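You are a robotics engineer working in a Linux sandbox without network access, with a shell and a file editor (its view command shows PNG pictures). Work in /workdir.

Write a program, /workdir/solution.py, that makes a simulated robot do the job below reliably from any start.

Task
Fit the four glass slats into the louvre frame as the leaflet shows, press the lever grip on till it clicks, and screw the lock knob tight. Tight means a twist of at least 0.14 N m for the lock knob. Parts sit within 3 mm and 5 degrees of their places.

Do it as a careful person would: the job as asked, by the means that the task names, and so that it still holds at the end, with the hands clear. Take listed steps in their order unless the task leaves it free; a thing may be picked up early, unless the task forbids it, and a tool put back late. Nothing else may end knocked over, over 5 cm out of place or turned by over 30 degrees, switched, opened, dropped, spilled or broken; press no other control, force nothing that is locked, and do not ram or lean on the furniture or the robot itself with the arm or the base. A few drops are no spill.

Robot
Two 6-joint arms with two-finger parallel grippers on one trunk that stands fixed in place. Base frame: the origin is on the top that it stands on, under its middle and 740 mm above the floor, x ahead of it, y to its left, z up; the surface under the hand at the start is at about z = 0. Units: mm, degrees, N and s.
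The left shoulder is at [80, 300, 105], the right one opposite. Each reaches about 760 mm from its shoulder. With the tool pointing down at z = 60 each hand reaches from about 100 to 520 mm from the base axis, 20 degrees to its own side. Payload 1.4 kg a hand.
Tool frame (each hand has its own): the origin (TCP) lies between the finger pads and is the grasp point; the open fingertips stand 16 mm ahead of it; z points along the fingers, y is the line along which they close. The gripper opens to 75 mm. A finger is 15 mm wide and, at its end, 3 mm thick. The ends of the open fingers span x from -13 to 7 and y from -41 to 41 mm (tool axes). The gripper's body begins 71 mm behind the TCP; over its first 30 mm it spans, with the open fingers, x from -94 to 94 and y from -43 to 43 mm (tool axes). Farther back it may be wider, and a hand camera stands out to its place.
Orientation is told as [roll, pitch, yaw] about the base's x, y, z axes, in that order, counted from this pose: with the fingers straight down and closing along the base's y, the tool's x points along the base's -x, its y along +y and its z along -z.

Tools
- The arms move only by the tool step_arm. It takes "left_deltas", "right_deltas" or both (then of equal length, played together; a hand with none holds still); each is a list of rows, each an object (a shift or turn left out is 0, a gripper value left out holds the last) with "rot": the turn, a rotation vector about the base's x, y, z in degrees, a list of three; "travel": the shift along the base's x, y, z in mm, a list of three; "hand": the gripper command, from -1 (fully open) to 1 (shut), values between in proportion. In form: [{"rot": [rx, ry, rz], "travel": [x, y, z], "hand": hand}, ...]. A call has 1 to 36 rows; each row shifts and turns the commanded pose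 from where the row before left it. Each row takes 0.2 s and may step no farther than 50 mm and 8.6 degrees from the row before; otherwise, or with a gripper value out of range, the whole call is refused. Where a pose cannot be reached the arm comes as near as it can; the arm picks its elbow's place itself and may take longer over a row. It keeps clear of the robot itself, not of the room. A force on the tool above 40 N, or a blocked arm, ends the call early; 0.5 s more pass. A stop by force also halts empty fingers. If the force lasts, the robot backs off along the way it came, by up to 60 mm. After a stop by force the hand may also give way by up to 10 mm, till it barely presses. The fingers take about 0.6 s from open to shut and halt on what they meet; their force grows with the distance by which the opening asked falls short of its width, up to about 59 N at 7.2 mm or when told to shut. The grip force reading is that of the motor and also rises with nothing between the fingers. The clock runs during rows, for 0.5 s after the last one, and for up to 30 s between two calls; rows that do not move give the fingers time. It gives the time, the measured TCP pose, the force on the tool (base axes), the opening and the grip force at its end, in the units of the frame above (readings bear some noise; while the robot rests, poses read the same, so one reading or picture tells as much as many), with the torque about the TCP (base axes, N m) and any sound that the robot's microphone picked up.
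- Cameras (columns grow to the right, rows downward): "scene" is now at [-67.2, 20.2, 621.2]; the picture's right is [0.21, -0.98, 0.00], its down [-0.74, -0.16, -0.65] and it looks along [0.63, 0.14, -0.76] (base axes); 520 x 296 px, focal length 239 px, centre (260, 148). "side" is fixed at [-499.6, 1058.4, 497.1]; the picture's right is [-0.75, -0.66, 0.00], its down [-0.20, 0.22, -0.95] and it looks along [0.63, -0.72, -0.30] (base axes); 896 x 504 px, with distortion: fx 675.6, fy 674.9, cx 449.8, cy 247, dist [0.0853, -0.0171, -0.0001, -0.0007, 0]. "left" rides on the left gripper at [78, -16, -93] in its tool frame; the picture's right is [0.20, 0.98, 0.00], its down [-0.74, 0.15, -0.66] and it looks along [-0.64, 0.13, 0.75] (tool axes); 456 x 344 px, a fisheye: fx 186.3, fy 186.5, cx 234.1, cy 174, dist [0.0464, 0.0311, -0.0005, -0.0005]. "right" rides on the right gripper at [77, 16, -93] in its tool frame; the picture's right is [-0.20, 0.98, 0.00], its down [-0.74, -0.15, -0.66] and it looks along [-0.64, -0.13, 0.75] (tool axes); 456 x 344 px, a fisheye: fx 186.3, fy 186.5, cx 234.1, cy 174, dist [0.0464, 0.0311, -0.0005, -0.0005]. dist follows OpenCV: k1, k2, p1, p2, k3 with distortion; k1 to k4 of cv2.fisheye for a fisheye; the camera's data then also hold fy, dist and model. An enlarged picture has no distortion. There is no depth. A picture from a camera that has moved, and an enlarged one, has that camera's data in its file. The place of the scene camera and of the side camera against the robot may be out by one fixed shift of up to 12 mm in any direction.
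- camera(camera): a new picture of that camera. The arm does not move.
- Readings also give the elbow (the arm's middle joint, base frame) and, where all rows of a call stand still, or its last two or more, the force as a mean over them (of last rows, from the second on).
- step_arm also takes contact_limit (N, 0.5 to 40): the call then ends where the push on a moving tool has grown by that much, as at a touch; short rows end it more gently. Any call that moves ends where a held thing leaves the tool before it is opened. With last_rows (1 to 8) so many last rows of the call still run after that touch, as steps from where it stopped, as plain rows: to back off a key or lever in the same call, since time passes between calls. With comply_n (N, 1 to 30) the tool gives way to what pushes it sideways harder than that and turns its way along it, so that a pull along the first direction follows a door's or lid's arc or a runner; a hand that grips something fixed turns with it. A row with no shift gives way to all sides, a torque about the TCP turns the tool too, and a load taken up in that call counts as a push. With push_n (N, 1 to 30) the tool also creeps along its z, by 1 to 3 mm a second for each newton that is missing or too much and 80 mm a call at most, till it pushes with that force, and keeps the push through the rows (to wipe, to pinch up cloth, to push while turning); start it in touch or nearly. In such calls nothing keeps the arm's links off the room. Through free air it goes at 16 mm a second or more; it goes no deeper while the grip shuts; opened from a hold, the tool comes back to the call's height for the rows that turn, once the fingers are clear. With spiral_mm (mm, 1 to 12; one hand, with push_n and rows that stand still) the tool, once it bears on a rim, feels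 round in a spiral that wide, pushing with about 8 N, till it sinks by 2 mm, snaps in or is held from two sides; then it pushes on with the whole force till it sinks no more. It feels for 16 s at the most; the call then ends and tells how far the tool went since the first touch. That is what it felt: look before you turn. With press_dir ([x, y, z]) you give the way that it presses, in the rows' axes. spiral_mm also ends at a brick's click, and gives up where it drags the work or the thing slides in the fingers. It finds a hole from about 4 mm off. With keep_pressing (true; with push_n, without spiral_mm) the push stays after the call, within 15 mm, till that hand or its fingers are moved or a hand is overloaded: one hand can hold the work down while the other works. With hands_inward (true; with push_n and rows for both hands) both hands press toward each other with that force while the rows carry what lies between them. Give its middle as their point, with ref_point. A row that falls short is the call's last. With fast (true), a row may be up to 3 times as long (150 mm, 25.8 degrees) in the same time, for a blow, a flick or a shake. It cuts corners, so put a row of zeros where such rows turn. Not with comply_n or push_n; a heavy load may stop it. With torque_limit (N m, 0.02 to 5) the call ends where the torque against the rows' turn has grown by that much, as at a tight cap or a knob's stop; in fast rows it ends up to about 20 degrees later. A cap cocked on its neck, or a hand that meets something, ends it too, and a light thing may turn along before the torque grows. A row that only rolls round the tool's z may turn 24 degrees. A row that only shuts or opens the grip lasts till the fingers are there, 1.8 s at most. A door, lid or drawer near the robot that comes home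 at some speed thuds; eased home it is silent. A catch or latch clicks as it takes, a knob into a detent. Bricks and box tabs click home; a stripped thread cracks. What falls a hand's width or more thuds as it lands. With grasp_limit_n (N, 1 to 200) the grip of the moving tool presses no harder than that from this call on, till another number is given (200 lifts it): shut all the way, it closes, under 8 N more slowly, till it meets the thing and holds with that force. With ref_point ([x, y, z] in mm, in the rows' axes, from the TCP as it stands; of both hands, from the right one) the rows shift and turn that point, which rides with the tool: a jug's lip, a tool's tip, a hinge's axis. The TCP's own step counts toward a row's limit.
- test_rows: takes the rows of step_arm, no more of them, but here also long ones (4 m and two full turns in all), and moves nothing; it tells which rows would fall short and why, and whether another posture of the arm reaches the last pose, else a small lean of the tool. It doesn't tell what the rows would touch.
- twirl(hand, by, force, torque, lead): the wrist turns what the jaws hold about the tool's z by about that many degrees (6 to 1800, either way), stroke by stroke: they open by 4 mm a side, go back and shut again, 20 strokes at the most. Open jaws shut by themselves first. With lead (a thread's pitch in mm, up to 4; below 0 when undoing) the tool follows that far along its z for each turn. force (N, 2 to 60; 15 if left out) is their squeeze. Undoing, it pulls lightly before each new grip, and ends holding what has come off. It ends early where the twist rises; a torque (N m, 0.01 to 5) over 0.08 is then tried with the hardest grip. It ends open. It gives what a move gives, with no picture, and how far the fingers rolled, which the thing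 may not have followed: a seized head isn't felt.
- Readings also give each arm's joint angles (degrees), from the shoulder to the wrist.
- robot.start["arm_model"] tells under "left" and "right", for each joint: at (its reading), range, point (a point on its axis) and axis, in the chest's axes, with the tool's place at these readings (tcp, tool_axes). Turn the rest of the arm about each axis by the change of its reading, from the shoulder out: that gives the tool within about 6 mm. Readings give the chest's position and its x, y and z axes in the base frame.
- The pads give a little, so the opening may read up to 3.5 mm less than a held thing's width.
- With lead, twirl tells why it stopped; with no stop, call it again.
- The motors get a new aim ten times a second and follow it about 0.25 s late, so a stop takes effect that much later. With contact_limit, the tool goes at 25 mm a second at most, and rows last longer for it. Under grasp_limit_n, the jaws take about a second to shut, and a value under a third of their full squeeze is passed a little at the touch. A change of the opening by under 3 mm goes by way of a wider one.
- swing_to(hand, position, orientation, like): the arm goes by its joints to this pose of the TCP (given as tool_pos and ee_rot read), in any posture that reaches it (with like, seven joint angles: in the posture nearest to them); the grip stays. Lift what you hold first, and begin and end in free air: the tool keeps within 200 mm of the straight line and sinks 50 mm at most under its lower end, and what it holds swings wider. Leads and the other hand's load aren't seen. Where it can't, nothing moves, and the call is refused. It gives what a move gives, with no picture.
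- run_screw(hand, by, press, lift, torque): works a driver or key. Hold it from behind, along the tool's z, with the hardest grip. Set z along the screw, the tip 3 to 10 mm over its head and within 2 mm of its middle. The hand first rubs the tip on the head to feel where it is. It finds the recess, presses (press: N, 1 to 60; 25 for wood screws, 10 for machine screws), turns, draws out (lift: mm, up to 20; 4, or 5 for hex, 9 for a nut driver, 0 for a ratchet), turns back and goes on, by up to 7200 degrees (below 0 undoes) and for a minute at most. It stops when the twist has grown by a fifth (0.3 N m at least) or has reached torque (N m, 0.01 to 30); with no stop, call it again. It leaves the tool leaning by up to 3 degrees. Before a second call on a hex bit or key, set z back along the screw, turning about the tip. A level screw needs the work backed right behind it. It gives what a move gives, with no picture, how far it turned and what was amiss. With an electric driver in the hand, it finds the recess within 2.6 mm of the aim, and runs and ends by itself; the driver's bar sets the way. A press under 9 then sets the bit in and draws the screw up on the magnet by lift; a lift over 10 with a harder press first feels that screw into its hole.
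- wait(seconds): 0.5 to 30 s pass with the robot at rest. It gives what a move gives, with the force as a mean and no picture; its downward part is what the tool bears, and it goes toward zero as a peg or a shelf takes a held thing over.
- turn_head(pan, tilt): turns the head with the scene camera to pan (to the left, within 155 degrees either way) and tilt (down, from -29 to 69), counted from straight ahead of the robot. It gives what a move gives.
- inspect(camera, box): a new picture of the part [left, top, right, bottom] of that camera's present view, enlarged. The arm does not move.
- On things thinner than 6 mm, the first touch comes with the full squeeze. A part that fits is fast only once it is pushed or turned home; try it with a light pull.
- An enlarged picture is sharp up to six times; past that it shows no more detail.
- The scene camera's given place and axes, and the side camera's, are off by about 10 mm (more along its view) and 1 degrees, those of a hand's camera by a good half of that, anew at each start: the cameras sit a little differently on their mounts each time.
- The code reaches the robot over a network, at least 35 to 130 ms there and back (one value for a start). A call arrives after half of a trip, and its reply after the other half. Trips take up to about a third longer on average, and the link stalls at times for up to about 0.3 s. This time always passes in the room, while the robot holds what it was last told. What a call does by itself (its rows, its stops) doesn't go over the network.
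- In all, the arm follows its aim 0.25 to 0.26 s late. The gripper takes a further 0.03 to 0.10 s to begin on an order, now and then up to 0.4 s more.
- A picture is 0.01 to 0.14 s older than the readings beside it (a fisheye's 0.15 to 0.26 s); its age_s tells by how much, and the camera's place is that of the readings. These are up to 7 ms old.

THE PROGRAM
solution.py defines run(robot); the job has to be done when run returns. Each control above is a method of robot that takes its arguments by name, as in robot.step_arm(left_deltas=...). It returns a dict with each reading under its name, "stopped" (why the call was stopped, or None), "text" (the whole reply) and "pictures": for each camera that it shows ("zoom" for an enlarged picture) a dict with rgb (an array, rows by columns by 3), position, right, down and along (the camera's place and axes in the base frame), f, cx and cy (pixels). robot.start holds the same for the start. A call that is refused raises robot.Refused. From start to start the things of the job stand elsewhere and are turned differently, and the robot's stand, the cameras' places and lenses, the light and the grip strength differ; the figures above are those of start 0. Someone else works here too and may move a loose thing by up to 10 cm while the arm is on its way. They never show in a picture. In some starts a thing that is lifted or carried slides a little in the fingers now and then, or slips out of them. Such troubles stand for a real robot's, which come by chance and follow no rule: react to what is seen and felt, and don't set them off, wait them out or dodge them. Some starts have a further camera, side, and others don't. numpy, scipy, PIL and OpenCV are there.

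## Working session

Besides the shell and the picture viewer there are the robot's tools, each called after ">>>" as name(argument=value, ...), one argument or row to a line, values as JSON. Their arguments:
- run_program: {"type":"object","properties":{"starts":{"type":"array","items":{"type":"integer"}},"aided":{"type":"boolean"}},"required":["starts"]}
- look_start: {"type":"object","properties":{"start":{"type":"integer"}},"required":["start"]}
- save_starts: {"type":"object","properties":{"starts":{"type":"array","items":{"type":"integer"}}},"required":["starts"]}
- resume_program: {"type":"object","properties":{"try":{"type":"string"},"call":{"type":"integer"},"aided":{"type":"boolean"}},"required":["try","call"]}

Start 0 reads:
time: 0.0
left_tool_pos: [397.8, 294.7, 105.2]
left_ee_rot: [-0.6, 0.6, 0.3]
left_ft_force: [1.8, 0.3, -0.5]
left_moment: [0.0, -0.01, -0.02]
left_width: 75.0
left_grip_force: 0.0
left_joint angles: [0.5, 25.0, 0.0, 78.5, 77.0, 89.4, 0.8]
left_elbow: [192.0, 299.0, 343.9]
right_tool_pos: [398.3, -295.4, 123.7]
right_ee_rot: [0.5, 0.8, -0.3]
right_ft_force: [0.1, 0.1, 0.1]
right_moment: [-0.02, 0.0, 0.02]
right_width: 75.0
right_grip_force: 0.1
right_joint angles: [0.4, 25.6, 0.0, 73.5, 81.6, 89.5, 0.8]
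right_elbow: [194.1, -299.0, 343.0]
chest position: [0.0, -0.0, 105.0]
chest axes: [[1.0, 0.0, 0.0], [0.0, 1.0, 0.0], [0.0, 0.0, 1.0]]
head pan, tilt: [12.2, 49.5]
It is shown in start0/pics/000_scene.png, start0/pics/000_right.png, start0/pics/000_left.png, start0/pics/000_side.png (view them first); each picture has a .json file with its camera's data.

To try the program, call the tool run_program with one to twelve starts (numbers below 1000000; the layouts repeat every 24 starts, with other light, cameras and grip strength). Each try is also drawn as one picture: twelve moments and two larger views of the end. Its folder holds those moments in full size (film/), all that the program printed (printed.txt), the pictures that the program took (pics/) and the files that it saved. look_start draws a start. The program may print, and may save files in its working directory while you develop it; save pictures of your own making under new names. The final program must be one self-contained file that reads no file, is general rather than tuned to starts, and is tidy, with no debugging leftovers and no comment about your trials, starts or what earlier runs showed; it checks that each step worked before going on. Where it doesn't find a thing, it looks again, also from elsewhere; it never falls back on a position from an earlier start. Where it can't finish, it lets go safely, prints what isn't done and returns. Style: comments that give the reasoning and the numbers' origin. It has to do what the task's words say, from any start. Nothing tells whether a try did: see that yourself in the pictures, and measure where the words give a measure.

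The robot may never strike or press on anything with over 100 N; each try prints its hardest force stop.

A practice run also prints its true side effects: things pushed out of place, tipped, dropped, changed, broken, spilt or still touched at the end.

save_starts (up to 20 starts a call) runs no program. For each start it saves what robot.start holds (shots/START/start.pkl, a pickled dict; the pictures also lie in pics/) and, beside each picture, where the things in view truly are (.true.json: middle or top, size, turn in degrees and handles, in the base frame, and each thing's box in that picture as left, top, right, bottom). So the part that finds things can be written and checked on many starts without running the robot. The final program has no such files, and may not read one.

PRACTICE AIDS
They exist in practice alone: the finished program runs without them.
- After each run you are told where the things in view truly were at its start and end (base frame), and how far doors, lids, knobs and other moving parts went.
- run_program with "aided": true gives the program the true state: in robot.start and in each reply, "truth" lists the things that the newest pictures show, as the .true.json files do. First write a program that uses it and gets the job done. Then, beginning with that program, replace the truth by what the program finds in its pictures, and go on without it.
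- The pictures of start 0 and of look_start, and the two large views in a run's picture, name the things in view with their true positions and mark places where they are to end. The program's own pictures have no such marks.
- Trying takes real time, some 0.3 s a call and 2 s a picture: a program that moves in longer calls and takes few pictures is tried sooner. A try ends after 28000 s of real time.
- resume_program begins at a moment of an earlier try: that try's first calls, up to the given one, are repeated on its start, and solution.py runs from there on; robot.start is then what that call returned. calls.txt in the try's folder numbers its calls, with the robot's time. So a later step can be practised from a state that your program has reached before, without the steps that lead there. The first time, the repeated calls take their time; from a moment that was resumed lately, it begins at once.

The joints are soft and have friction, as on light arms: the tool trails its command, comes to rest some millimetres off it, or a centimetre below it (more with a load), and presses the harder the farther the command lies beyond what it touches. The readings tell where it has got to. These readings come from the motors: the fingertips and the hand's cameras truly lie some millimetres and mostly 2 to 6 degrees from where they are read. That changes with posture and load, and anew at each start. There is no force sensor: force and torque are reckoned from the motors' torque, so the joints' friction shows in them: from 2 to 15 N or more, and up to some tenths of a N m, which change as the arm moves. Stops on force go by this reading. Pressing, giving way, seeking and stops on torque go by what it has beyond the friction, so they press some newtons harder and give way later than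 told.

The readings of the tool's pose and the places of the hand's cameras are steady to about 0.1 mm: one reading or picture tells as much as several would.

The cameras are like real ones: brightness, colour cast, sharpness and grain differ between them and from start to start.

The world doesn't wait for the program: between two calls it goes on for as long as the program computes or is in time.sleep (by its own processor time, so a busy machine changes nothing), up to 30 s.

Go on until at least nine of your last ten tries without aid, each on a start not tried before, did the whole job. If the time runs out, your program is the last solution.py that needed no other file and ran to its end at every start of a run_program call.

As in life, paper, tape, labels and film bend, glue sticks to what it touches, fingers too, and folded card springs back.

```bash
cd /workdir; ls -laR . | head -50; nproc; free -g; python3 -c "import cv2, numpy, scipy; print(cv2.__version__, numpy.__version__, scipy.__version__)"
```

```text
.:
total 16
drwxr-xr-x  4 agent agent 4096 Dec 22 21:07 .
drwxr-xr-x 22 root  root  4096 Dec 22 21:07 ..
drwxr-xr-x  2 agent agent 4096 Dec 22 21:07 pics
drwxr-xr-x  3 agent agent 4096 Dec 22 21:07 start0

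./pics:
total 8
drwxr-xr-x 2 agent agent 4096 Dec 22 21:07 .
drwxr-xr-x 4 agent agent 4096 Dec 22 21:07 ..

./start0:
total 12
drwxr-xr-x 3 agent agent 4096 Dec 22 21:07 .
drwxr-xr-x 4 agent agent 4096 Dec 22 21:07 ..
drwxr-xr-x 2 agent agent 4096 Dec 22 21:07 pics

./start0/pics:
total 1368
drwxr-xr-x 2 agent agent   4096 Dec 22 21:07 .
drwxr-xr-x 3 agent agent   4096 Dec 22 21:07 ..
-rw-r--r-- 1 agent agent    269 Jan  1  1970 000_left.json
-rw-r--r-- 1 agent agent 228132 Jan  1  1970 000_left.png
-rw-r--r-- 1 agent agent    273 Jan  1  1970 000_right.json
-rw-r--r-- 1 agent agent 217910 Jan  1  1970 000_right.png
-rw-r--r-- 1 agent agent    193 Jan  1  1970 000_scene.json
-rw-r--r-- 1 agent agent 245357 Jan  1  1970 000_scene.png
-rw-r--r-- 1 agent agent    277 Jan  1  1970 000_side.json
-rw-r--r-- 1 agent agent 679080 Jan  1  1970 000_side.png
2
               total        used        free      shared  buff/cache   available
Mem:               3           0           3           0           0           3
Swap:              0           0           0
4.12.0 2.3.5 1.16.1
```

View /workdir/start0/pics/000_scene.png

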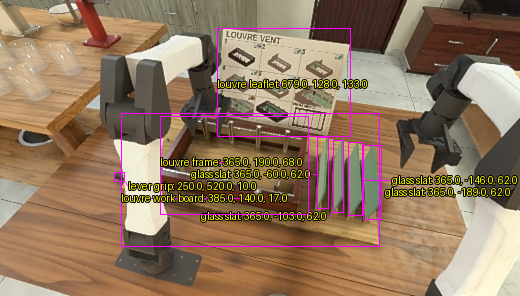

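View /workdir/start0/pics/000_right.png

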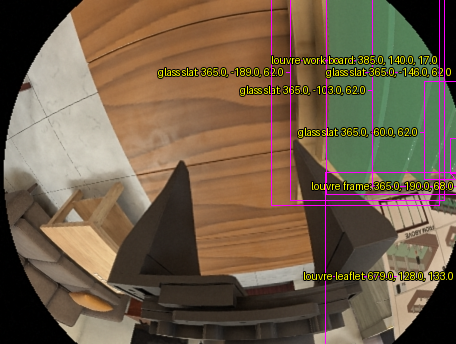

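View /workdir/start0/pics/000_left.png

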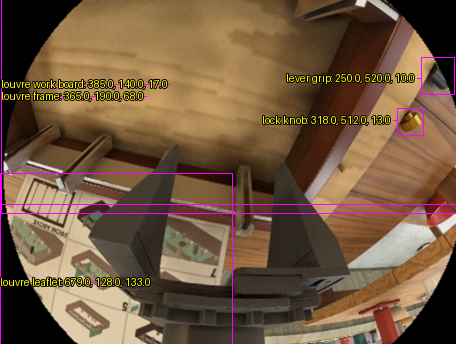

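View /workdir/start0/pics/000_side.png

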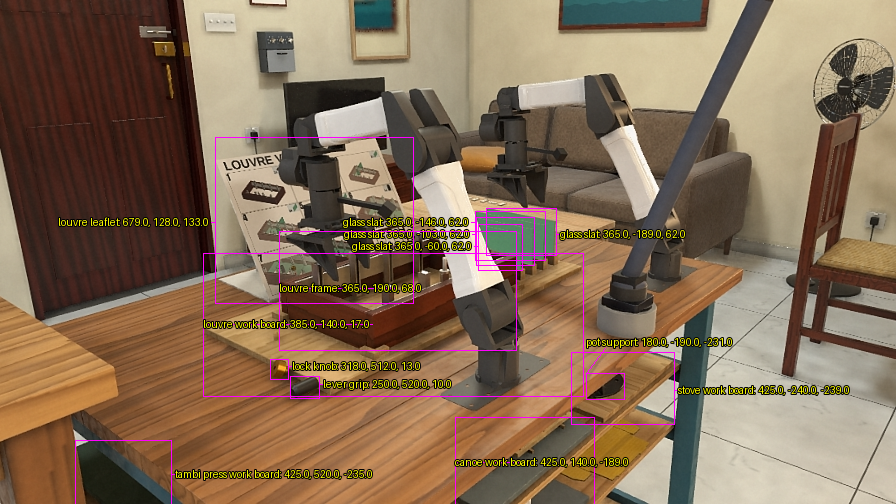

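>>> save_starts(
  starts=[0,1,2,3,4,5,6,7,8,9,10,11,12,13,14,15,16,17,18,19],
)

```text
shots/0: start.pkl, pics/000_scene.true.json, pics/000_right.true.json, pics/000_left.true.json, pics/000_side.true.json
shots/1: start.pkl, pics/000_scene.true.json, pics/000_right.true.json, pics/000_left.true.json, pics/000_side.true.json
shots/2: start.pkl, pics/000_scene.true.json, pics/000_right.true.json, pics/000_left.true.json, pics/000_side.true.json
shots/3: start.pkl, pics/000_scene.true.json, pics/000_right.true.json, pics/000_left.true.json, pics/000_side.true.json
shots/4: start.pkl, pics/000_scene.true.json, pics/000_right.true.json, pics/000_left.true.json, pics/000_side.true.json
shots/5: start.pkl, pics/000_scene.true.json, pics/000_right.true.json, pics/000_left.true.json, pics/000_side.true.json
shots/6: start.pkl, pics/000_scene.true.json, pics/000_right.true.json, pics/000_left.true.json, pics/000_side.true.json
shots/7: start.pkl, pics/000_scene.true.json, pics/000_right.true.json, pics/000_left.true.json, pics/000_side.true.json
shots/8: start.pkl, pics/000_scene.true.json, pics/000_right.true.json, pics/000_left.true.json, pics/000_side.true.json
shots/9: start.pkl, pics/000_scene.true.json, pics/000_right.true.json, pics/000_left.true.json, pics/000_side.true.json
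shots/10: start.pkl, pics/000_scene.true.json, pics/000_right.true.json, pics/000_left.true.json, pics/000_side.true.json
shots/11: start.pkl, pics/000_scene.true.json, pics/000_right.true.json, pics/000_left.true.json, pics/000_side.true.json
shots/12: start.pkl, pics/000_scene.true.json, pics/000_right.true.json, pics/000_left.true.json, pics/000_side.true.json
shots/13: start.pkl, pics/000_scene.true.json, pics/000_right.true.json, pics/000_left.true.json, pics/000_side.true.json
shots/14: start.pkl, pics/000_scene.true.json, pics/000_right.true.json, pics/000_left.true.json, pics/000_side.true.json
shots/15: start.pkl, pics/000_scene.true.json, pics/000_right.true.json, pics/000_left.true.json, pics/000_side.true.json
shots/16: start.pkl, pics/000_scene.true.json, pics/000_right.true.json, pics/000_left.true.json, pics/000_side.true.json
shots/17: start.pkl, pics/000_scene.true.json, pics/000_right.true.json, pics/000_left.true.json, pics/000_side.true.json
shots/18: start.pkl, pics/000_scene.true.json, pics/000_right.true.json, pics/000_left.true.json, pics/000_side.true.json
shots/19: start.pkl, pics/000_scene.true.json, pics/000_right.true.json, pics/000_left.true.json, pics/000_side.true.json
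```

```bash
cd /workdir; cat start0/pics/*.json; ls -R shots | head -40
```

```text
{"position": [320.7, 279.2, 199.3], "right": [-0.2081, 0.9781, -0.008], "down": [0.7435, 0.1634, 0.6485], "along": [0.6356, 0.129, -0.7612], "f": 186.3, "cx": 234.1, "cy": 174.0, "fy": 186.5, "dist": [0.0464, 0.0311, -0.0005, -0.0005], "model": "fisheye", "age_s": 0.2}{"position": [322.4, -279.6, 218.7], "right": [0.2086, 0.9779, 0.0077], "down": [0.7457, -0.164, 0.6457], "along": [0.6329, -0.1289, -0.7635], "f": 186.3, "cx": 234.1, "cy": 174.0, "fy": 186.5, "dist": [0.0464, 0.0311, -0.0005, -0.0005], "model": "fisheye", "age_s": 0.228}{"position": [-67.2, 20.2, 621.2], "right": [0.2121, -0.9772, 0.0], "down": [-0.7435, -0.1614, -0.649], "along": [0.6342, 0.1377, -0.7608], "f": 238.9, "cx": 260.0, "cy": 148.0, "age_s": 0.036}{"position": [-499.6, 1058.4, 497.1], "right": [-0.7539, -0.657, 0.0], "down": [-0.1959, 0.2247, -0.9545], "along": [0.6272, -0.7196, -0.2981], "f": 675.6, "cx": 449.8, "cy": 247.0, "fy": 674.9, "dist": [0.0853, -0.0171, -0.0001, -0.0007, 0], "model": "radial", "age_s": 0.045}shots:
0
1
10
11
12
13
14
15
16
17
18
19
2
3
4
5
6
7
8
9

shots/0:
pics
start.pkl

shots/0/pics:
000_left.json
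000_left.png
000_left.true.json
000_right.json
000_right.png
000_right.true.json
000_scene.json
000_scene.png
000_scene.true.json
000_side.json
000_side.png
000_side.true.json
```

>>> save_starts(
  starts=[20,21,22,23,24,25],
)

```text
shots/20: start.pkl, pics/000_scene.true.json, pics/000_right.true.json, pics/000_left.true.json, pics/000_side.true.json
shots/21: start.pkl, pics/000_scene.true.json, pics/000_right.true.json, pics/000_left.true.json, pics/000_side.true.json
shots/22: start.pkl, pics/000_scene.true.json, pics/000_right.true.json, pics/000_left.true.json, pics/000_side.true.json
shots/23: start.pkl, pics/000_scene.true.json, pics/000_right.true.json, pics/000_left.true.json, pics/000_side.true.json
shots/24: start.pkl, pics/000_scene.true.json, pics/000_right.true.json, pics/000_left.true.json, pics/000_side.true.json
shots/25: start.pkl, pics/000_scene.true.json, pics/000_right.true.json, pics/000_left.true.json, pics/000_side.true.json
```

```bash
cd /workdir; cat shots/0/pics/000_scene.true.json; echo; cat shots/0/pics/000_side.true.json; echo; python3 -c "
import pickle
d=pickle.load(open('shots/0/start.pkl','rb'))
for k,v in d.items():
    if k!='pictures': print(k,':',v)
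for k,v in d['pictures'].items(): print(k,{a:(b if a!='rgb' else b.shape) for a,b in v.items()})
"
```

```text
{"time_s": 0.0, "things": [{"name": "glass slat", "centre": [365.0, -60.0, 62.0], "size": [5.0, 190.0, 100.0], "yaw": -90.0, "tilt": 0, "foot_top_z": [12.0, 112.0], "box": [317, 137, 328, 208]}, {"name": "glass slat", "centre": [365.0, -103.0, 62.0], "size": [5.0, 190.0, 100.0], "yaw": -90.0, "tilt": 0, "foot_top_z": [12.0, 112.0], "box": [333, 140, 343, 212]}, {"name": "glass slat", "centre": [365.0, -146.0, 62.0], "size": [5.0, 190.0, 100.0], "yaw": -90.0, "tilt": 0, "foot_top_z": [12.0, 112.0], "box": [348, 142, 362, 215]}, {"name": "glass slat", "centre": [365.0, -189.0, 62.0], "size": [5.0, 190.0, 100.0], "yaw": -90.0, "tilt": 0, "foot_top_z": [12.0, 112.0], "box": [363, 145, 381, 219]}, {"name": "lever grip", "centre": [250.0, 520.0, 10.0], "size": [20.0, 20.0, 40.0], "yaw": 179.0, "tilt": 89, "foot_top_z": [-4.0, 24.0], "box": [114, 172, 124, 181]}, {"name": "lock knob", "centre": [318.0, 512.0, 13.0], "size": [28.0, 27.0, 18.0], "yaw": -46.0, "tilt": 60, "foot_top_z": [-8.0, 34.0]}, {"name": "louvre frame", "centre": [365.0, 190.0, 68.0], "size": [392.0, 244.0, 112.0], "yaw": -90.0, "tilt": 0, "foot_top_z": [12.0, 124.0], "box": [160, 116, 308, 214]}, {"name": "louvre work board", "centre": [385.0, 140.0, 17.0], "size": [720.0, 340.0, 34.0], "yaw": -90.0, "tilt": 0, "foot_top_z": [0.0, 34.0], "box": [121, 113, 379, 246]}, {"name": "louvre leaflet", "centre": [679.0, 128.0, 133.0], "size": [420.0, 193.0, 265.0], "yaw": -92.0, "tilt": 0, "foot_top_z": [0.0, 265.0], "box": [217, 28, 350, 136]}, {"name": "stove work board", "centre": [425.0, -240.0, -239.0], "size": [720.0, 340.0, 32.0], "yaw": 0.0, "tilt": 0, "foot_top_z": [-255.0, -223.0]}, {"name": "canoe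 work board", "centre": [425.0, 140.0, -189.0], "size": [720.0, 340.0, 132.0], "yaw": 0.0, "tilt": 0, "foot_top_z": [-255.0, -123.0]}, {"name": "tambi press work board", "centre": [425.0, 520.0, -235.0], "size": [720.0, 340.0, 40.0], "yaw": 0.0, "tilt": 0, "foot_top_z": [-255.0, -215.0]}, {"name": "pot support", "centre": [180.0, -190.0, -231.0], "size": [176.0, 173.0, 23.0], "yaw": 0.0, "tilt": 0, "foot_top_z": [-243.0, -220.0]}]}
{"time_s": 0.0, "things": [{"name": "glass slat", "centre": [365.0, -60.0, 62.0], "size": [5.0, 190.0, 100.0], "yaw": -90.0, "tilt": 0, "foot_top_z": [12.0, 112.0], "box": [478, 224, 522, 270]}, {"name": "glass slat", "centre": [365.0, -103.0, 62.0], "size": [5.0, 190.0, 100.0], "yaw": -90.0, "tilt": 0, "foot_top_z": [12.0, 112.0], "box": [476, 217, 534, 265]}, {"name": "glass slat", "centre": [365.0, -146.0, 62.0], "size": [5.0, 190.0, 100.0], "yaw": -90.0, "tilt": 0, "foot_top_z": [12.0, 112.0], "box": [475, 211, 545, 260]}, {"name": "glass slat", "centre": [365.0, -189.0, 62.0], "size": [5.0, 190.0, 100.0], "yaw": -90.0, "tilt": 0, "foot_top_z": [12.0, 112.0], "box": [486, 208, 556, 255]}, {"name": "lever grip", "centre": [250.0, 520.0, 10.0], "size": [20.0, 20.0, 40.0], "yaw": 179.0, "tilt": 89, "foot_top_z": [-4.0, 24.0], "box": [290, 376, 319, 398]}, {"name": "lock knob", "centre": [318.0, 512.0, 13.0], "size": [28.0, 27.0, 18.0], "yaw": -46.0, "tilt": 60, "foot_top_z": [-8.0, 34.0], "box": [270, 359, 288, 379]}, {"name": "louvre frame", "centre": [365.0, 190.0, 68.0], "size": [392.0, 244.0, 112.0], "yaw": -90.0, "tilt": 0, "foot_top_z": [12.0, 124.0], "box": [279, 231, 516, 350]}, {"name": "louvre work board", "centre": [385.0, 140.0, 17.0], "size": [720.0, 340.0, 34.0], "yaw": -90.0, "tilt": 0, "foot_top_z": [0.0, 34.0], "box": [203, 253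, 583, 396]}, {"name": "louvre leaflet", "centre": [679.0, 128.0, 133.0], "size": [420.0, 193.0, 265.0], "yaw": -92.0, "tilt": 0, "foot_top_z": [0.0, 265.0], "box": [215, 137, 413, 303]}, {"name": "stove work board", "centre": [425.0, -240.0, -239.0], "size": [720.0, 340.0, 32.0], "yaw": 0.0, "tilt": 0, "foot_top_z": [-255.0, -223.0], "box": [571, 352, 674, 424]}, {"name": "canoe work board", "centre": [425.0, 140.0, -189.0], "size": [720.0, 340.0, 132.0], "yaw": 0.0, "tilt": 0, "foot_top_z": [-255.0, -123.0], "box": [455, 417, 594, 506]}, {"name": "tambi press work board", "centre": [425.0, 520.0, -235.0], "size": [720.0, 340.0, 40.0], "yaw": 0.0, "tilt": 0, "foot_top_z": [-255.0, -215.0], "box": [75, 440, 171, 511]}, {"name": "pot support", "centre": [180.0, -190.0, -231.0], "size": [176.0, 173.0, 23.0], "yaw": 0.0, "tilt": 0, "foot_top_z": [-243.0, -220.0], "box": [586, 373, 624, 399]}]}
stopped : None
text : time: 0.0
left_tool_pos: [397.8, 294.7, 105.2]
left_ee_rot: [-0.6, 0.6, 0.3]
left_ft_force: [1.8, 0.3, -0.5]
left_moment: [0.0, -0.01, -0.02]
left_width: 75.0
left_grip_force: 0.0
left_joint angles: [0.5, 25.0, 0.0, 78.5, 77.0, 89.4, 0.8]
left_elbow: [192.0, 299.0, 343.9]
right_tool_pos: [398.3, -295.4, 123.7]
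right_ee_rot: [0.5, 0.8, -0.3]
right_ft_force: [0.1, 0.1, 0.1]
right_moment: [-0.02, 0.0, 0.02]
right_width: 75.0
right_grip_force: 0.1
right_joint angles: [0.4, 25.6, 0.0, 73.5, 81.6, 89.5, 0.8]
right_elbow: [194.1, -299.0, 343.0]
chest position: [0.0, -0.0, 105.0]
chest axes: [[1.0, 0.0, 0.0], [0.0, 1.0, 0.0], [0.0, 0.0, 1.0]]
head pan, tilt: [12.2, 49.5]
time : 0.0
left_tool_pos : [397.8, 294.7, 105.2]
left_ee_rot : [-0.6, 0.6, 0.3]
left_ft_force : [1.8, 0.3, -0.5]
left_moment : [0.0, -0.01, -0.02]
left_width : 75.0
left_grip_force : 0.0
left_joint angles : [0.5, 25.0, 0.0, 78.5, 77.0, 89.4, 0.8]
left_elbow : [192.0, 299.0, 343.9]
right_tool_pos : [398.3, -295.4, 123.7]
right_ee_rot : [0.5, 0.8, -0.3]
right_ft_force : [0.1, 0.1, 0.1]
right_moment : [-0.02, 0.0, 0.02]
right_width : 75.0
right_grip_force : 0.1
right_joint angles : [0.4, 25.6, 0.0, 73.5, 81.6, 89.5, 0.8]
right_elbow : [194.1, -299.0, 343.0]
chest position : [0.0, -0.0, 105.0]
chest axes : [[1.0, 0.0, 0.0], [0.0, 1.0, 0.0], [0.0, 0.0, 1.0]]
head pan, tilt : [12.2, 49.5]
arm_model : {'left': {'at': [0.5, 25.04, 0.0, 78.5, 77.0, 89.38, 0.79], 'range': [[-148.0, 173.0], [-88.0, 118.0], [0.0, 0.0], [2.0, 175.0], [-88.0, 88.0], [2.0, 178.0], [-118.0, 118.0]], 'point': [[60.0, 300.0, -40.9], [80.0, 299.8, 0.0], [80.0, 299.8, 0.0], [191.7, 298.8, 239.2], [444.0, 296.6, 240.2], [482.8, 296.3, 165.8], [442.9, 296.3, 130.9]], 'axis': [[0.0, 0.0, -1.0], [0.0087, 1.0, 0.0], [0.0, 0.0, 0.0], [0.0087, 1.0, 0.0], [0.0087, 1.0, 0.0], [0.9999, -0.0087, -0.0095], [0.0096, 0.0108, 0.9999]], 'slides': [False, False, False, False, False, False, False], 'tcp': [397.7, 294.6, 0.3], 'tool_axes': [[-0.9999, -0.0051, 0.0097], [-0.0052, 0.9999, -0.0107], [-0.0096, -0.0108, -0.9999]]}, 'right': {'at': [0.42, 25.62, 0.0, 73.54, 81.59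, 89.46, 0.76], 'range': [[-148.0, 173.0], [-88.0, 118.0], [0.0, 0.0], [2.0, 175.0], [-88.0, 88.0], [2.0, 178.0], [-118.0, 118.0]], 'point': [[60.0, -300.0, -40.9], [80.0, -299.8, 0.0], [80.0, -299.8, 0.0], [194.1, -299.0, 238.1], [445.6, -297.2, 258.3], [484.1, -296.9, 183.8], [444.1, -296.9, 149.1]], 'axis': [[0.0, 0.0, 1.0], [-0.0073, 1.0, 0.0], [0.0, 0.0, 0.0], [-0.0073, 1.0, 0.0], [-0.0073, 1.0, 0.0], [-0.9999, -0.0073, 0.013], [-0.0131, 0.0094, -0.9999]], 'slides': [False, False, False, False, False, False, False], 'tcp': [398.4, -295.4, 18.6], 'tool_axes': [[-0.9999, 0.0059, 0.0131], [0.006, 0.9999, 0.0093], [-0.0131, 0.0094, -0.9999]]}}
scene {'position': array([-67.2,  20.2, 621.2]), 'right': array([ 0.2121, -0.9772,  0.    ]), 'down': array([-0.7435, -0.1614, -0.649 ]), 'along': array([ 0.6342,  0.1377, -0.7608]), 'f': 238.9, 'cx': 260.0, 'cy': 148.0, 'age_s': 0.036, 'rgb': (296, 520, 3)}
right {'position': array([ 322.4, -279.6,  218.7]), 'right': array([0.2086, 0.9779, 0.0077]), 'down': array([ 0.7457, -0.164 ,  0.6457]), 'along': array([ 0.6329, -0.1289, -0.7635]), 'f': 186.3, 'cx': 234.1, 'cy': 174.0, 'fy': 186.5, 'dist': array([ 0.0464,  0.0311, -0.0005, -0.0005]), 'model': 'fisheye', 'age_s': 0.228, 'rgb': (344, 456, 3)}
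left {'position': array([320.7, 279.2, 199.3]), 'right': array([-0.2081,  0.9781, -0.008 ]), 'down': array([0.7435, 0.1634, 0.6485]), 'along': array([ 0.6356,  0.129 , -0.7612]), 'f': 186.3, 'cx': 234.1, 'cy': 174.0, 'fy': 186.5, 'dist': array([ 0.0464,  0.0311, -0.0005, -0.0005]), 'model': 'fisheye', 'age_s': 0.2, 'rgb': (344, 456, 3)}
side {'position': array([-499.6, 1058.4,  497.1]), 'right': array([-0.7539, -0.657 ,  0.    ]), 'down': array([-0.1959,  0.2247, -0.9545]), 'along': array([ 0.6272, -0.7196, -0.2981]), 'f': 675.6, 'cx': 449.8, 'cy': 247.0, 'fy': 674.9, 'dist': array([ 0.0853, -0.0171, -0.0001, -0.0007,  0.    ]), 'model': 'radial', 'age_s': 0.045, 'rgb': (504, 896, 3)}
```

```bash
cd /workdir; cat > /tmp/tab.py <<'E'
import json,glob,pickle
for s in range(26):
    d=pickle.load(open(f'shots/{s}/start.pkl','rb'))
    th={}
    for f in glob.glob(f'shots/{s}/pics/*.true.json'):
        for t in json.load(open(f))['things']:
            th[(t['name'],tuple(t['centre']))]=t
    print('==',s,list(d['pictures']),d['head pan, tilt'],d['left_tool_pos'],d['right_tool_pos'],d['chest position'],d['pictures']['scene']['position'],d['pictures']['scene']['f'],d['pictures']['left']['f'],d['pictures']['scene']['rgb'].shape)
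    for k in sorted(th):
        t=th[k]
        if t['centre'][2]>-50: print('   ',t['name'],t['centre'],t['size'],t['yaw'],t['tilt'],{a:b for a,b in t.items() if a not in('name','centre','size','yaw','tilt','box','foot_top_z')} or '')
E
python3 /tmp/tab.py
```

```text
== 0 ['scene', 'right', 'left', 'side'] [12.2, 49.5] [397.8, 294.7, 105.2] [398.3, -295.4, 123.7] [0.0, -0.0, 105.0] [-67.2  20.2 621.2] 238.9 186.3 (296, 520, 3)
    glass slat [365.0, -189.0, 62.0] [5.0, 190.0, 100.0] -90.0 0 
    glass slat [365.0, -146.0, 62.0] [5.0, 190.0, 100.0] -90.0 0 
    glass slat [365.0, -103.0, 62.0] [5.0, 190.0, 100.0] -90.0 0 
    glass slat [365.0, -60.0, 62.0] [5.0, 190.0, 100.0] -90.0 0 
    lever grip [250.0, 520.0, 10.0] [20.0, 20.0, 40.0] 179.0 89 
    lock knob [318.0, 512.0, 13.0] [28.0, 27.0, 18.0] -46.0 60 
    louvre frame [365.0, 190.0, 68.0] [392.0, 244.0, 112.0] -90.0 0 
    louvre leaflet [679.0, 128.0, 133.0] [420.0, 193.0, 265.0] -92.0 0 
    louvre work board [385.0, 140.0, 17.0] [720.0, 340.0, 34.0] -90.0 0 
== 1 ['scene', 'right', 'left', 'side'] [0.8, 43.2] [207.1, 516.6, 118.1] [397.9, -295.2, 125.6] [0.0, 0.1, 104.9] [-57.6   1.4 632. ] 187.0 186.3 (296, 520, 3)
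    glass slat [365.0, -189.0, 62.0] [5.0, 190.0, 100.0] -90.0 0 
    glass slat [365.0, -146.0, 62.0] [5.0, 190.0, 100.0] -90.0 0 
    glass slat [365.0, -103.0, 62.0] [5.0, 190.0, 100.0] -90.0 0 
    glass slat [365.0, -60.0, 62.0] [5.0, 190.0, 100.0] -90.0 0 
    lever grip [381.0, 444.0, 32.0] [20.0, 20.0, 40.0] -115.0 0 
    lock knob [437.0, 516.0, 13.0] [28.0, 27.0, 18.0] -179.0 90 
    louvre frame [365.0, 190.0, 68.0] [392.0, 244.0, 112.0] -90.0 0 
    louvre work board [385.0, 140.0, 17.0] [720.0, 340.0, 34.0] -90.0 0 
== 2 ['scene', 'right', 'left', 'side'] [8.0, 46.0] [193.6, 524.0, 114.1] [398.2, -296.0, 122.2] [0.2, -0.1, 104.9] [-61.7  13.8 627.1] 197.9 186.3 (296, 520, 3)
    glass slat [365.0, -189.0, 62.0] [5.0, 190.0, 100.0] -90.0 0 
    glass slat [365.0, -146.0, 62.0] [5.0, 190.0, 100.0] -90.0 0 
    glass slat [365.0, -103.0, 62.0] [5.0, 190.0, 100.0] -90.0 0 
    glass slat [365.0, -60.0, 62.0] [5.0, 190.0, 100.0] -90.0 0 
    lever grip [311.0, 522.0, 20.0] [20.0, 20.0, 40.0] 42.0 0 
    lock knob [286.0, 472.0, 21.0] [28.0, 27.0, 18.0] 57.0 0 
    louvre frame [365.0, 190.0, 68.0] [392.0, 244.0, 112.0] -90.0 0 
    louvre work board [385.0, 140.0, 17.0] [720.0, 340.0, 34.0] -90.0 0 
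== 3 ['scene', 'right', 'left', 'side'] [11.3, 53.2] [199.9, 520.0, 113.3] [397.7, -295.2, 122.0] [0.0, 0.1, 105.0] [-71.6  17.7 615.2] 246.1 186.3 (296, 520, 3)
    glass slat [365.0, -189.0, 62.0] [5.0, 190.0, 100.0] -90.0 0 
    glass slat [365.0, -146.0, 62.0] [5.0, 190.0, 100.0] -90.0 0 
    glass slat [365.0, -103.0, 62.0] [5.0, 190.0, 100.0] -90.0 0 
    glass slat [365.0, -60.0, 62.0] [5.0, 190.0, 100.0] -90.0 0 
    lever grip [252.0, 455.0, 32.0] [20.0, 20.0, 40.0] -158.0 0 
    lock knob [346.0, 519.0, 9.0] [28.0, 27.0, 18.0] -40.0 0 
    louvre frame [365.0, 190.0, 68.0] [392.0, 244.0, 112.0] -90.0 0 
    louvre work board [385.0, 140.0, 17.0] [720.0, 340.0, 34.0] -90.0 0 
== 4 ['scene', 'right', 'left', 'side'] [33.8, 63.4] [421.4, 294.1, 118.0] [397.2, -294.8, 125.9] [0.1, 0.2, 104.9] [-97.9  41.7 600.5] 220.4 186.3 (296, 520, 3)
    glass slat [315.0, -89.0, 62.0] [5.0, 190.0, 100.0] -90.0 0 
    glass slat [315.0, -46.0, 62.0] [5.0, 190.0, 100.0] -90.0 0 
    glass slat [315.0, -3.0, 62.0] [5.0, 190.0, 100.0] -90.0 0 
    glass slat [315.0, 40.0, 62.0] [5.0, 190.0, 100.0] -90.0 0 
    lever grip [195.0, 564.0, 32.0] [20.0, 20.0, 40.0] 35.0 0 
    lock knob [338.0, 521.0, 21.0] [28.0, 27.0, 18.0] -21.0 0 
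    louvre frame [315.0, 290.0, 68.0] [392.0, 244.0, 112.0] -90.0 0 
    louvre leaflet [625.0, 259.0, 133.0] [420.0, 193.0, 265.0] -89.0 0 
    louvre work board [335.0, 240.0, 17.0] [720.0, 340.0, 34.0] -90.0 0 
== 5 ['scene', 'right', 'left', 'side'] [12.6, 57.6] [249.9, 485.1, 100.9] [397.6, -294.3, 124.1] [0.0, -0.1, 104.9] [-78.2  18.3 608.5] 196.1 186.3 (296, 520, 3)
    glass slat [365.0, -291.0, 62.0] [5.0, 190.0, 100.0] -90.0 3 
    glass slat [365.0, -246.0, 62.0] [5.0, 190.0, 100.0] -90.0 0 
    glass slat [365.0, -203.0, 62.0] [5.0, 190.0, 100.0] -90.0 0 
    glass slat [365.0, -160.0, 62.0] [5.0, 190.0, 100.0] -90.0 0 
    lever grip [338.0, 415.0, 20.0] [20.0, 20.0, 40.0] 159.0 0 
    lock knob [277.0, 427.0, 9.0] [28.0, 27.0, 18.0] 122.0 0 
    louvre frame [365.0, 90.0, 68.0] [392.0, 244.0, 112.0] -90.0 0 
    louvre leaflet [675.0, 64.0, 133.0] [420.0, 193.0, 265.0] -91.0 0 
    louvre work board [385.0, 40.0, 17.0] [720.0, 340.0, 34.0] -90.0 0 
== 6 ['scene', 'right', 'left', 'side'] [24.0, 57.4] [442.7, 291.9, 106.3] [397.6, -294.8, 122.6] [-0.0, 0.1, 104.9] [-83.   34.2 608.9] 216.5 186.3 (296, 520, 3)
    glass slat [315.0, -239.0, 62.0] [5.0, 190.0, 100.0] -90.0 0 
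    glass slat [315.0, -196.0, 62.0] [5.0, 190.0, 100.0] -90.0 0 
    glass slat [315.0, -153.0, 62.0] [5.0, 190.0, 100.0] -90.0 0 
    glass slat [315.0, -110.0, 62.0] [5.0, 190.0, 100.0] -90.0 0 
    lever grip [225.0, 477.0, 20.0] [20.0, 20.0, 40.0] -4.0 0 
    lock knob [363.0, 493.0, 9.0] [28.0, 27.0, 18.0] -56.0 0 
    louvre frame [315.0, 140.0, 68.0] [392.0, 244.0, 112.0] -90.0 0 
    louvre leaflet [635.0, 117.0, 133.0] [420.0, 193.0, 265.0] -90.0 0 
    louvre work board [335.0, 90.0, 17.0] [720.0, 340.0, 34.0] -90.0 0 
== 7 ['scene', 'right', 'left', 'side'] [23.6, 54.4] [425.3, 293.5, 114.6] [398.3, -295.4, 122.0] [0.1, -0.1, 104.9] [-78.9  35.4 613.4] 217.7 186.3 (296, 520, 3)
    glass slat [315.0, -189.0, 62.0] [5.0, 190.0, 100.0] -90.0 0 
    glass slat [315.0, -146.0, 62.0] [5.0, 190.0, 100.0] -90.0 0 
    glass slat [315.0, -103.0, 62.0] [5.0, 190.0, 100.0] -90.0 0 
    glass slat [315.0, -60.0, 62.0] [5.0, 190.0, 100.0] -90.0 0 
    lever grip [398.0, 520.0, 10.0] [20.0, 20.0, 40.0] -178.0 89 
    lock knob [424.0, 443.0, 21.0] [28.0, 27.0, 18.0] -136.0 0 
    louvre frame [315.0, 190.0, 68.0] [392.0, 244.0, 112.0] -90.0 0 
    louvre leaflet [632.0, 114.0, 133.0] [420.0, 193.0, 265.0] -90.0 0 
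    louvre work board [335.0, 140.0, 17.0] [720.0, 340.0, 34.0] -90.0 0 
== 8 ['scene', 'right', 'left', 'side'] [13.8, 60.2] [189.1, 628.1, 109.1] [397.8, -294.6, 122.5] [0.0, -0.1, 105.0] [-82.4  19.1 604.8] 223.5 186.3 (296, 520, 3)
    glass slat [315.0, -139.0, 62.0] [5.0, 190.0, 100.0] -90.0 0 
    glass slat [315.0, -96.0, 62.0] [5.0, 190.0, 100.0] -90.0 0 
    glass slat [315.0, -53.0, 62.0] [5.0, 190.0, 100.0] -90.0 0 
    glass slat [315.0, -10.0, 62.0] [5.0, 190.0, 100.0] -90.0 0 
    lever grip [311.0, 570.0, 10.0] [20.0, 20.0, 40.0] -3.0 89 
    lock knob [369.0, 568.0, 9.0] [28.0, 27.0, 18.0] 138.0 0 
    louvre frame [315.0, 240.0, 68.0] [392.0, 244.0, 112.0] -90.0 0 
== 9 ['scene', 'right', 'left', 'side'] [24.3, 61.9] [397.8, 294.5, 114.5] [397.6, -294.8, 122.1] [-0.1, 0.3, 105.0] [-89.6  31.7 602.5] 228.7 186.3 (296, 520, 3)
    glass slat [315.0, -139.0, 62.0] [5.0, 190.0, 100.0] -90.0 0 
    glass slat [315.0, -96.0, 62.0] [5.0, 190.0, 100.0] -90.0 0 
    glass slat [315.0, -53.0, 62.0] [5.0, 190.0, 100.0] -90.0 0 
    glass slat [315.0, -10.0, 62.0] [5.0, 190.0, 100.0] -90.0 0 
    lever grip [401.0, 575.0, 20.0] [20.0, 20.0, 40.0] -35.0 0 
    lock knob [245.0, 525.0, 21.0] [28.0, 27.0, 18.0] -103.0 0 
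    louvre frame [315.0, 240.0, 68.0] [392.0, 244.0, 112.0] -90.0 0 
    louvre leaflet [626.0, 157.0, 133.0] [420.0, 193.0, 265.0] -90.0 0 
    louvre work board [335.0, 190.0, 17.0] [720.0, 340.0, 34.0] -90.0 0 
== 10 ['scene', 'right', 'left', 'side'] [25.9, 53.1] [398.0, 294.6, 127.9] [397.4, -294.3, 121.4] [-0.0, 0.1, 105.1] [-78.8  39.5 615.5] 240.6 186.3 (296, 520, 3)
    glass slat [365.0, -89.0, 62.0] [5.0, 190.0, 100.0] -90.0 0 
    glass slat [365.0, -46.0, 62.0] [5.0, 190.0, 100.0] -90.0 0 
    glass slat [365.0, -3.0, 62.0] [5.0, 190.0, 100.0] -90.0 0 
    glass slat [365.0, 40.0, 62.0] [5.0, 190.0, 100.0] -90.0 0 
    lever grip [276.0, 622.0, 20.0] [20.0, 20.0, 40.0] -42.0 0 
    lock knob [363.0, 635.0, 9.0] [28.0, 27.0, 18.0] 121.0 0 
    louvre frame [365.0, 290.0, 68.0] [392.0, 244.0, 112.0] -90.0 0 
    louvre leaflet [677.0, 210.0, 133.0] [420.0, 193.0, 265.0] -92.0 0 
    louvre work board [385.0, 240.0, 17.0] [720.0, 340.0, 34.0] -90.0 0 
== 11 ['scene', 'right', 'left', 'side'] [15.6, 64.2] [397.1, 295.3, 110.9] [397.7, -294.5, 125.0] [0.0, -0.1, 105.1] [-89.2  19.7 599.5] 206.1 186.3 (296, 520, 3)
    glass slat [314.0, -246.0, 62.0] [5.0, 190.0, 100.0] -90.0 0 
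    glass slat [315.0, -288.0, 62.0] [5.0, 190.0, 100.0] -90.0 0 
    glass slat [315.0, -203.0, 62.0] [5.0, 190.0, 100.0] -90.0 0 
    glass slat [315.0, -160.0, 62.0] [5.0, 190.0, 100.0] -90.0 0 
    lever grip [405.0, 418.0, 20.0] [20.0, 20.0, 40.0] -179.0 0 
    lock knob [195.0, 355.0, 21.0] [28.0, 27.0, 18.0] -49.0 0 
    louvre frame [315.0, 90.0, 68.0] [392.0, 244.0, 112.0] -90.0 0 
    louvre leaflet [615.0, 40.0, 133.0] [420.0, 193.0, 265.0] -90.0 0 
    louvre work board [335.0, 40.0, 17.0] [720.0, 340.0, 34.0] -90.0 0 
== 12 ['scene', 'right', 'left', 'side'] [19.0, 52.2] [201.8, 519.3, 112.9] [397.3, -294.5, 122.2] [-0.1, -0.0, 104.9] [-73.4  29.9 616.8] 185.5 186.3 (296, 520, 3)
    glass slat [365.0, -189.0, 62.0] [5.0, 190.0, 100.0] -90.0 0 
    glass slat [365.0, -146.0, 62.0] [5.0, 190.0, 100.0] -90.0 0 
    glass slat [365.0, -103.0, 62.0] [5.0, 190.0, 100.0] -90.0 0 
    glass slat [365.0, -60.0, 62.0] [5.0, 190.0, 100.0] -90.0 0 
    lever grip [228.0, 434.0, 32.0] [20.0, 20.0, 40.0] -9.0 0 
    lock knob [352.0, 539.0, 9.0] [28.0, 27.0, 18.0] -52.0 0 
    louvre frame [365.0, 190.0, 68.0] [392.0, 244.0, 112.0] -90.0 0 
    louvre work board [385.0, 140.0, 17.0] [720.0, 340.0, 34.0] -90.0 0 
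== 13 ['scene', 'right', 'left', 'side'] [11.2, 46.5] [228.5, 501.0, 114.4] [398.4, -295.0, 122.6] [-0.0, 0.1, 105.0] [-63.1  19.2 626.3] 233.1 186.3 (296, 520, 3)
    glass slat [365.0, -239.0, 62.0] [5.0, 190.0, 100.0] -90.0 0 
    glass slat [365.0, -196.0, 62.0] [5.0, 190.0, 100.0] -90.0 0 
    glass slat [365.0, -153.0, 62.0] [5.0, 190.0, 100.0] -90.0 0 
    glass slat [365.0, -110.0, 62.0] [5.0, 190.0, 100.0] -90.0 0 
    lever grip [375.0, 431.0, 32.0] [20.0, 20.0, 40.0] 16.0 0 
    lock knob [427.0, 468.0, 9.0] [28.0, 27.0, 18.0] 74.0 0 
    louvre frame [365.0, 140.0, 68.0] [392.0, 244.0, 112.0] -90.0 0 
    louvre work board [385.0, 90.0, 17.0] [720.0, 340.0, 34.0] -90.0 0 
== 14 ['scene', 'right', 'left', 'side'] [12.8, 46.8] [398.3, 294.8, 116.3] [398.3, -292.9, 123.3] [-0.0, 0.2, 104.9] [-64.1  21.7 625.7] 219.0 186.3 (296, 520, 3)
    glass slat [365.0, -289.0, 62.0] [5.0, 190.0, 100.0] -90.0 0 
    glass slat [365.0, -246.0, 62.0] [5.0, 190.0, 100.0] -90.0 0 
    glass slat [365.0, -203.0, 62.0] [5.0, 190.0, 100.0] -90.0 0 
    glass slat [365.0, -160.0, 62.0] [5.0, 190.0, 100.0] -90.0 0 
    lever grip [325.0, 325.0, 32.0] [20.0, 20.0, 40.0] -33.0 0 
    lock knob [428.0, 444.0, 9.0] [28.0, 27.0, 18.0] -34.0 0 
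    louvre frame [365.0, 90.0, 68.0] [392.0, 244.0, 112.0] -90.0 0 
    louvre leaflet [676.0, 38.0, 133.0] [420.0, 193.0, 265.0] -90.0 0 
    louvre work board [385.0, 40.0, 17.0] [720.0, 340.0, 34.0] -90.0 0 
== 15 ['scene', 'right', 'left', 'side'] [15.5, 57.6] [205.1, 517.6, 111.6] [397.8, -295.2, 122.1] [0.1, 0.0, 104.9] [-79.2  22.4 608.5] 222.0 186.3 (296, 520, 3)
    glass slat [365.0, -189.0, 62.0] [5.0, 190.0, 100.0] -90.0 0 
    glass slat [365.0, -146.0, 62.0] [5.0, 190.0, 100.0] -90.0 0 
    glass slat [365.0, -103.0, 62.0] [5.0, 190.0, 100.0] -90.0 0 
    glass slat [365.0, -60.0, 62.0] [5.0, 190.0, 100.0] -90.0 0 
    lever grip [333.0, 445.0, 32.0] [20.0, 20.0, 40.0] -125.0 0 
    lock knob [399.0, 548.0, 9.0] [28.0, 27.0, 18.0] 23.0 0 
    louvre frame [365.0, 190.0, 68.0] [392.0, 244.0, 112.0] -90.0 0 
    louvre work board [385.0, 140.0, 17.0] [720.0, 340.0, 34.0] -90.0 0 
== 16 ['scene', 'right', 'left', 'side'] [7.6, 51.5] [196.4, 521.9, 114.1] [397.5, -295.2, 122.6] [-0.1, -0.1, 105.0] [-68.4  12.3 617.8] 180.2 186.3 (296, 520, 3)
    glass slat [365.0, -189.0, 62.0] [5.0, 190.0, 100.0] -90.0 0 
    glass slat [365.0, -146.0, 62.0] [5.0, 190.0, 100.0] -90.0 0 
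    glass slat [365.0, -103.0, 62.0] [5.0, 190.0, 100.0] -90.0 0 
    glass slat [365.0, -60.0, 62.0] [5.0, 190.0, 100.0] -90.0 0 
    lever grip [311.0, 522.0, 10.0] [20.0, 20.0, 40.0] 2.0 89 
    lock knob [418.0, 544.0, 9.0] [28.0, 27.0, 18.0] -7.0 0 
    louvre frame [365.0, 190.0, 68.0] [392.0, 244.0, 112.0] -90.0 0 
    louvre work board [385.0, 140.0, 17.0] [720.0, 340.0, 34.0] -90.0 0 
== 17 ['scene', 'right', 'left', 'side'] [19.5, 51.4] [398.1, 294.3, 111.4] [398.9, -294.9, 122.0] [0.1, 0.2, 104.8] [-72.7  30.9 618.2] 235.3 186.3 (296, 520, 3)
    glass slat [315.0, -239.0, 62.0] [5.0, 190.0, 100.0] -90.0 0 
    glass slat [315.0, -196.0, 62.0] [5.0, 190.0, 100.0] -90.0 0 
    glass slat [315.0, -153.0, 62.0] [5.0, 190.0, 100.0] -90.0 0 
    glass slat [315.0, -110.0, 62.0] [5.0, 190.0, 100.0] -90.0 0 
    lever grip [295.0, 413.0, 32.0] [20.0, 20.0, 40.0] 117.0 0 
    lock knob [419.0, 444.0, 21.0] [28.0, 27.0, 18.0] -139.0 0 
    louvre frame [315.0, 140.0, 68.0] [392.0, 244.0, 112.0] -90.0 0 
    louvre leaflet [627.0, 62.0, 133.0] [420.0, 193.0, 265.0] -92.0 0 
    louvre work board [335.0, 90.0, 17.0] [720.0, 340.0, 34.0] -90.0 0 
== 18 ['scene', 'right', 'left', 'side'] [19.5, 61.2] [189.0, 526.4, 113.9] [397.1, -294.6, 122.9] [-0.2, 0.1, 105.0] [-86.2  26.1 603.5] 245.7 186.3 (296, 520, 3)
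    glass slat [315.0, -189.0, 62.0] [5.0, 190.0, 100.0] -90.0 0 
    glass slat [315.0, -146.0, 62.0] [5.0, 190.0, 100.0] -90.0 0 
    glass slat [315.0, -103.0, 62.0] [5.0, 190.0, 100.0] -90.0 0 
    glass slat [315.0, -60.0, 62.0] [5.0, 190.0, 100.0] -90.0 0 
    lever grip [184.0, 447.0, 32.0] [20.0, 20.0, 40.0] -29.0 0 
    lock knob [404.0, 464.0, 21.0] [28.0, 27.0, 18.0] -104.0 0 
    louvre frame [315.0, 190.0, 68.0] [392.0, 244.0, 112.0] -90.0 0 
    louvre work board [335.0, 140.0, 17.0] [720.0, 340.0, 34.0] -90.0 0 
== 19 ['scene', 'right', 'left', 'side'] [12.3, 61.2] [397.3, 293.6, 115.1] [398.4, -294.8, 122.4] [0.0, -0.0, 105.0] [-83.5  16.7 603.5] 233.0 186.3 (296, 520, 3)
    glass slat [365.0, -239.0, 62.0] [5.0, 190.0, 100.0] -90.0 0 
    glass slat [365.0, -196.0, 62.0] [5.0, 190.0, 100.0] -90.0 0 
    glass slat [365.0, -153.0, 62.0] [5.0, 190.0, 100.0] -90.0 0 
    glass slat [365.0, -110.0, 62.0] [5.0, 190.0, 100.0] -90.0 0 
    lever grip [268.0, 362.0, 32.0] [20.0, 20.0, 40.0] 103.0 0 
    lock knob [243.0, 439.0, 21.0] [28.0, 27.0, 18.0] -162.0 0 
    louvre frame [365.0, 140.0, 68.0] [392.0, 244.0, 112.0] -90.0 0 
    louvre leaflet [673.0, 89.0, 133.0] [420.0, 193.0, 265.0] -89.0 0 
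    louvre work board [385.0, 90.0, 17.0] [720.0, 340.0, 34.0] -90.0 0 
== 20 ['scene', 'right', 'left', 'side'] [19.0, 55.7] [203.6, 518.3, 113.7] [397.2, -294.5, 122.0] [0.1, 0.0, 105.1] [-78.1  28.3 611.4] 184.5 186.3 (296, 520, 3)
    glass slat [365.0, -189.0, 62.0] [5.0, 190.0, 100.0] -90.0 0 
    glass slat [365.0, -146.0, 62.0] [5.0, 190.0, 100.0] -90.0 0 
    glass slat [365.0, -103.0, 62.0] [5.0, 190.0, 100.0] -90.0 0 
    glass slat [365.0, -60.0, 62.0] [5.0, 190.0, 100.0] -90.0 0 
    lever grip [308.0, 446.0, 32.0] [20.0, 20.0, 40.0] 10.0 0 
    lock knob [433.0, 520.0, 9.0] [28.0, 27.0, 18.0] 179.0 0 
    louvre frame [365.0, 190.0, 68.0] [392.0, 244.0, 112.0] -90.0 0 
    louvre work board [385.0, 140.0, 17.0] [720.0, 340.0, 34.0] -90.0 0 
== 21 ['scene', 'right', 'left', 'side'] [19.6, 55.4] [207.0, 516.4, 109.1] [397.6, -294.5, 122.4] [0.1, -0.0, 105.0] [-78.   29.2 611.8] 190.8 186.3 (296, 520, 3)
    glass slat [365.0, -189.0, 62.0] [5.0, 190.0, 100.0] -90.0 0 
    glass slat [365.0, -146.0, 62.0] [5.0, 190.0, 100.0] -90.0 0 
    glass slat [365.0, -103.0, 62.0] [5.0, 190.0, 100.0] -90.0 0 
    glass slat [365.0, -60.0, 62.0] [5.0, 190.0, 100.0] -90.0 0 
    lever grip [259.0, 412.0, 32.0] [20.0, 20.0, 40.0] -108.0 0 
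    lock knob [388.0, 523.0, 9.0] [28.0, 27.0, 18.0] -123.0 0 
    louvre frame [365.0, 190.0, 68.0] [392.0, 244.0, 112.0] -90.0 0 
    louvre work board [385.0, 140.0, 17.0] [720.0, 340.0, 34.0] -90.0 0 
== 22 ['scene', 'right', 'left', 'side'] [23.1, 55.5] [397.6, 294.4, 124.5] [398.1, -294.6, 118.2] [-0.1, -0.1, 104.9] [-80.   34.2 611.7] 185.2 186.3 (296, 520, 3)
    glass slat [365.0, -139.0, 62.0] [5.0, 190.0, 100.0] -90.0 0 
    glass slat [365.0, -96.0, 62.0] [5.0, 190.0, 100.0] -90.0 0 
    glass slat [365.0, -53.0, 62.0] [5.0, 190.0, 100.0] -90.0 0 
    glass slat [365.0, -10.0, 62.0] [5.0, 190.0, 100.0] -90.0 0 
    lever grip [253.0, 529.0, 32.0] [20.0, 20.0, 40.0] -167.0 0 
    lock knob [379.0, 580.0, 9.0] [28.0, 27.0, 18.0] -156.0 0 
    louvre frame [365.0, 240.0, 68.0] [392.0, 244.0, 112.0] -90.0 0 
    louvre leaflet [670.0, 167.0, 133.0] [420.0, 193.0, 265.0] -90.0 0 
    louvre work board [385.0, 190.0, 17.0] [720.0, 340.0, 34.0] -90.0 0 
== 23 ['scene', 'right', 'left', 'side'] [22.8, 55.2] [398.6, 294.5, 121.2] [398.3, -295.3, 122.0] [0.1, -0.1, 105.1] [-79.4  33.8 612.1] 245.5 186.3 (296, 520, 3)
    glass slat [365.0, -189.0, 62.0] [5.0, 190.0, 100.0] -90.0 0 
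    glass slat [365.0, -146.0, 62.0] [5.0, 190.0, 100.0] -90.0 0 
    glass slat [365.0, -103.0, 62.0] [5.0, 190.0, 100.0] -90.0 0 
    glass slat [365.0, -60.0, 62.0] [5.0, 190.0, 100.0] -90.0 0 
    lever grip [380.0, 512.0, 20.0] [20.0, 20.0, 40.0] -112.0 0 
    lock knob [363.0, 426.0, 21.0] [28.0, 27.0, 18.0] -152.0 0 
    louvre frame [365.0, 190.0, 68.0] [392.0, 244.0, 112.0] -90.0 0 
    louvre leaflet [679.0, 160.0, 133.0] [420.0, 193.0, 265.0] -89.0 0 
    louvre work board [385.0, 140.0, 17.0] [720.0, 340.0, 34.0] -90.0 0 
== 24 ['scene', 'right', 'left', 'side'] [19.9, 54.2] [397.7, 294.9, 105.2] [398.1, -295.4, 123.7] [-0.0, -0.1, 105.1] [-76.5  30.2 613.6] 188.8 186.3 (296, 520, 3)
    glass slat [365.0, -189.0, 62.0] [5.0, 190.0, 100.0] -90.0 0 
    glass slat [365.0, -146.0, 62.0] [5.0, 190.0, 100.0] -90.0 0 
    glass slat [365.0, -103.0, 62.0] [5.0, 190.0, 100.0] -90.0 0 
    glass slat [365.0, -60.0, 62.0] [5.0, 190.0, 100.0] -90.0 0 
    lever grip [250.0, 520.0, 10.0] [20.0, 20.0, 40.0] 179.0 89 
    lock knob [318.0, 512.0, 13.0] [28.0, 27.0, 18.0] -46.0 60 
    louvre frame [365.0, 190.0, 68.0] [392.0, 244.0, 112.0] -90.0 0 
    louvre leaflet [679.0, 128.0, 133.0] [420.0, 193.0, 265.0] -92.0 0 
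    louvre work board [385.0, 140.0, 17.0] [720.0, 340.0, 34.0] -90.0 0 
== 25 ['scene', 'right', 'left', 'side'] [9.2, 53.0] [207.1, 516.5, 118.2] [397.8, -295.2, 125.6] [-0.1, 0.1, 104.9] [-70.7  14.5 615.6] 210.8 186.3 (296, 520, 3)
    glass slat [365.0, -189.0, 62.0] [5.0, 190.0, 100.0] -90.0 0 
    glass slat [365.0, -146.0, 62.0] [5.0, 190.0, 100.0] -90.0 0 
    glass slat [365.0, -103.0, 62.0] [5.0, 190.0, 100.0] -90.0 0 
    glass slat [365.0, -60.0, 62.0] [5.0, 190.0, 100.0] -90.0 0 
    lever grip [381.0, 444.0, 32.0] [20.0, 20.0, 40.0] -115.0 0 
    lock knob [437.0, 516.0, 13.0] [28.0, 27.0, 18.0] -179.0 90 
    louvre frame [365.0, 190.0, 68.0] [392.0, 244.0, 112.0] -90.0 0 
    louvre work board [385.0, 140.0, 17.0] [720.0, 340.0, 34.0] -90.0 0 
```

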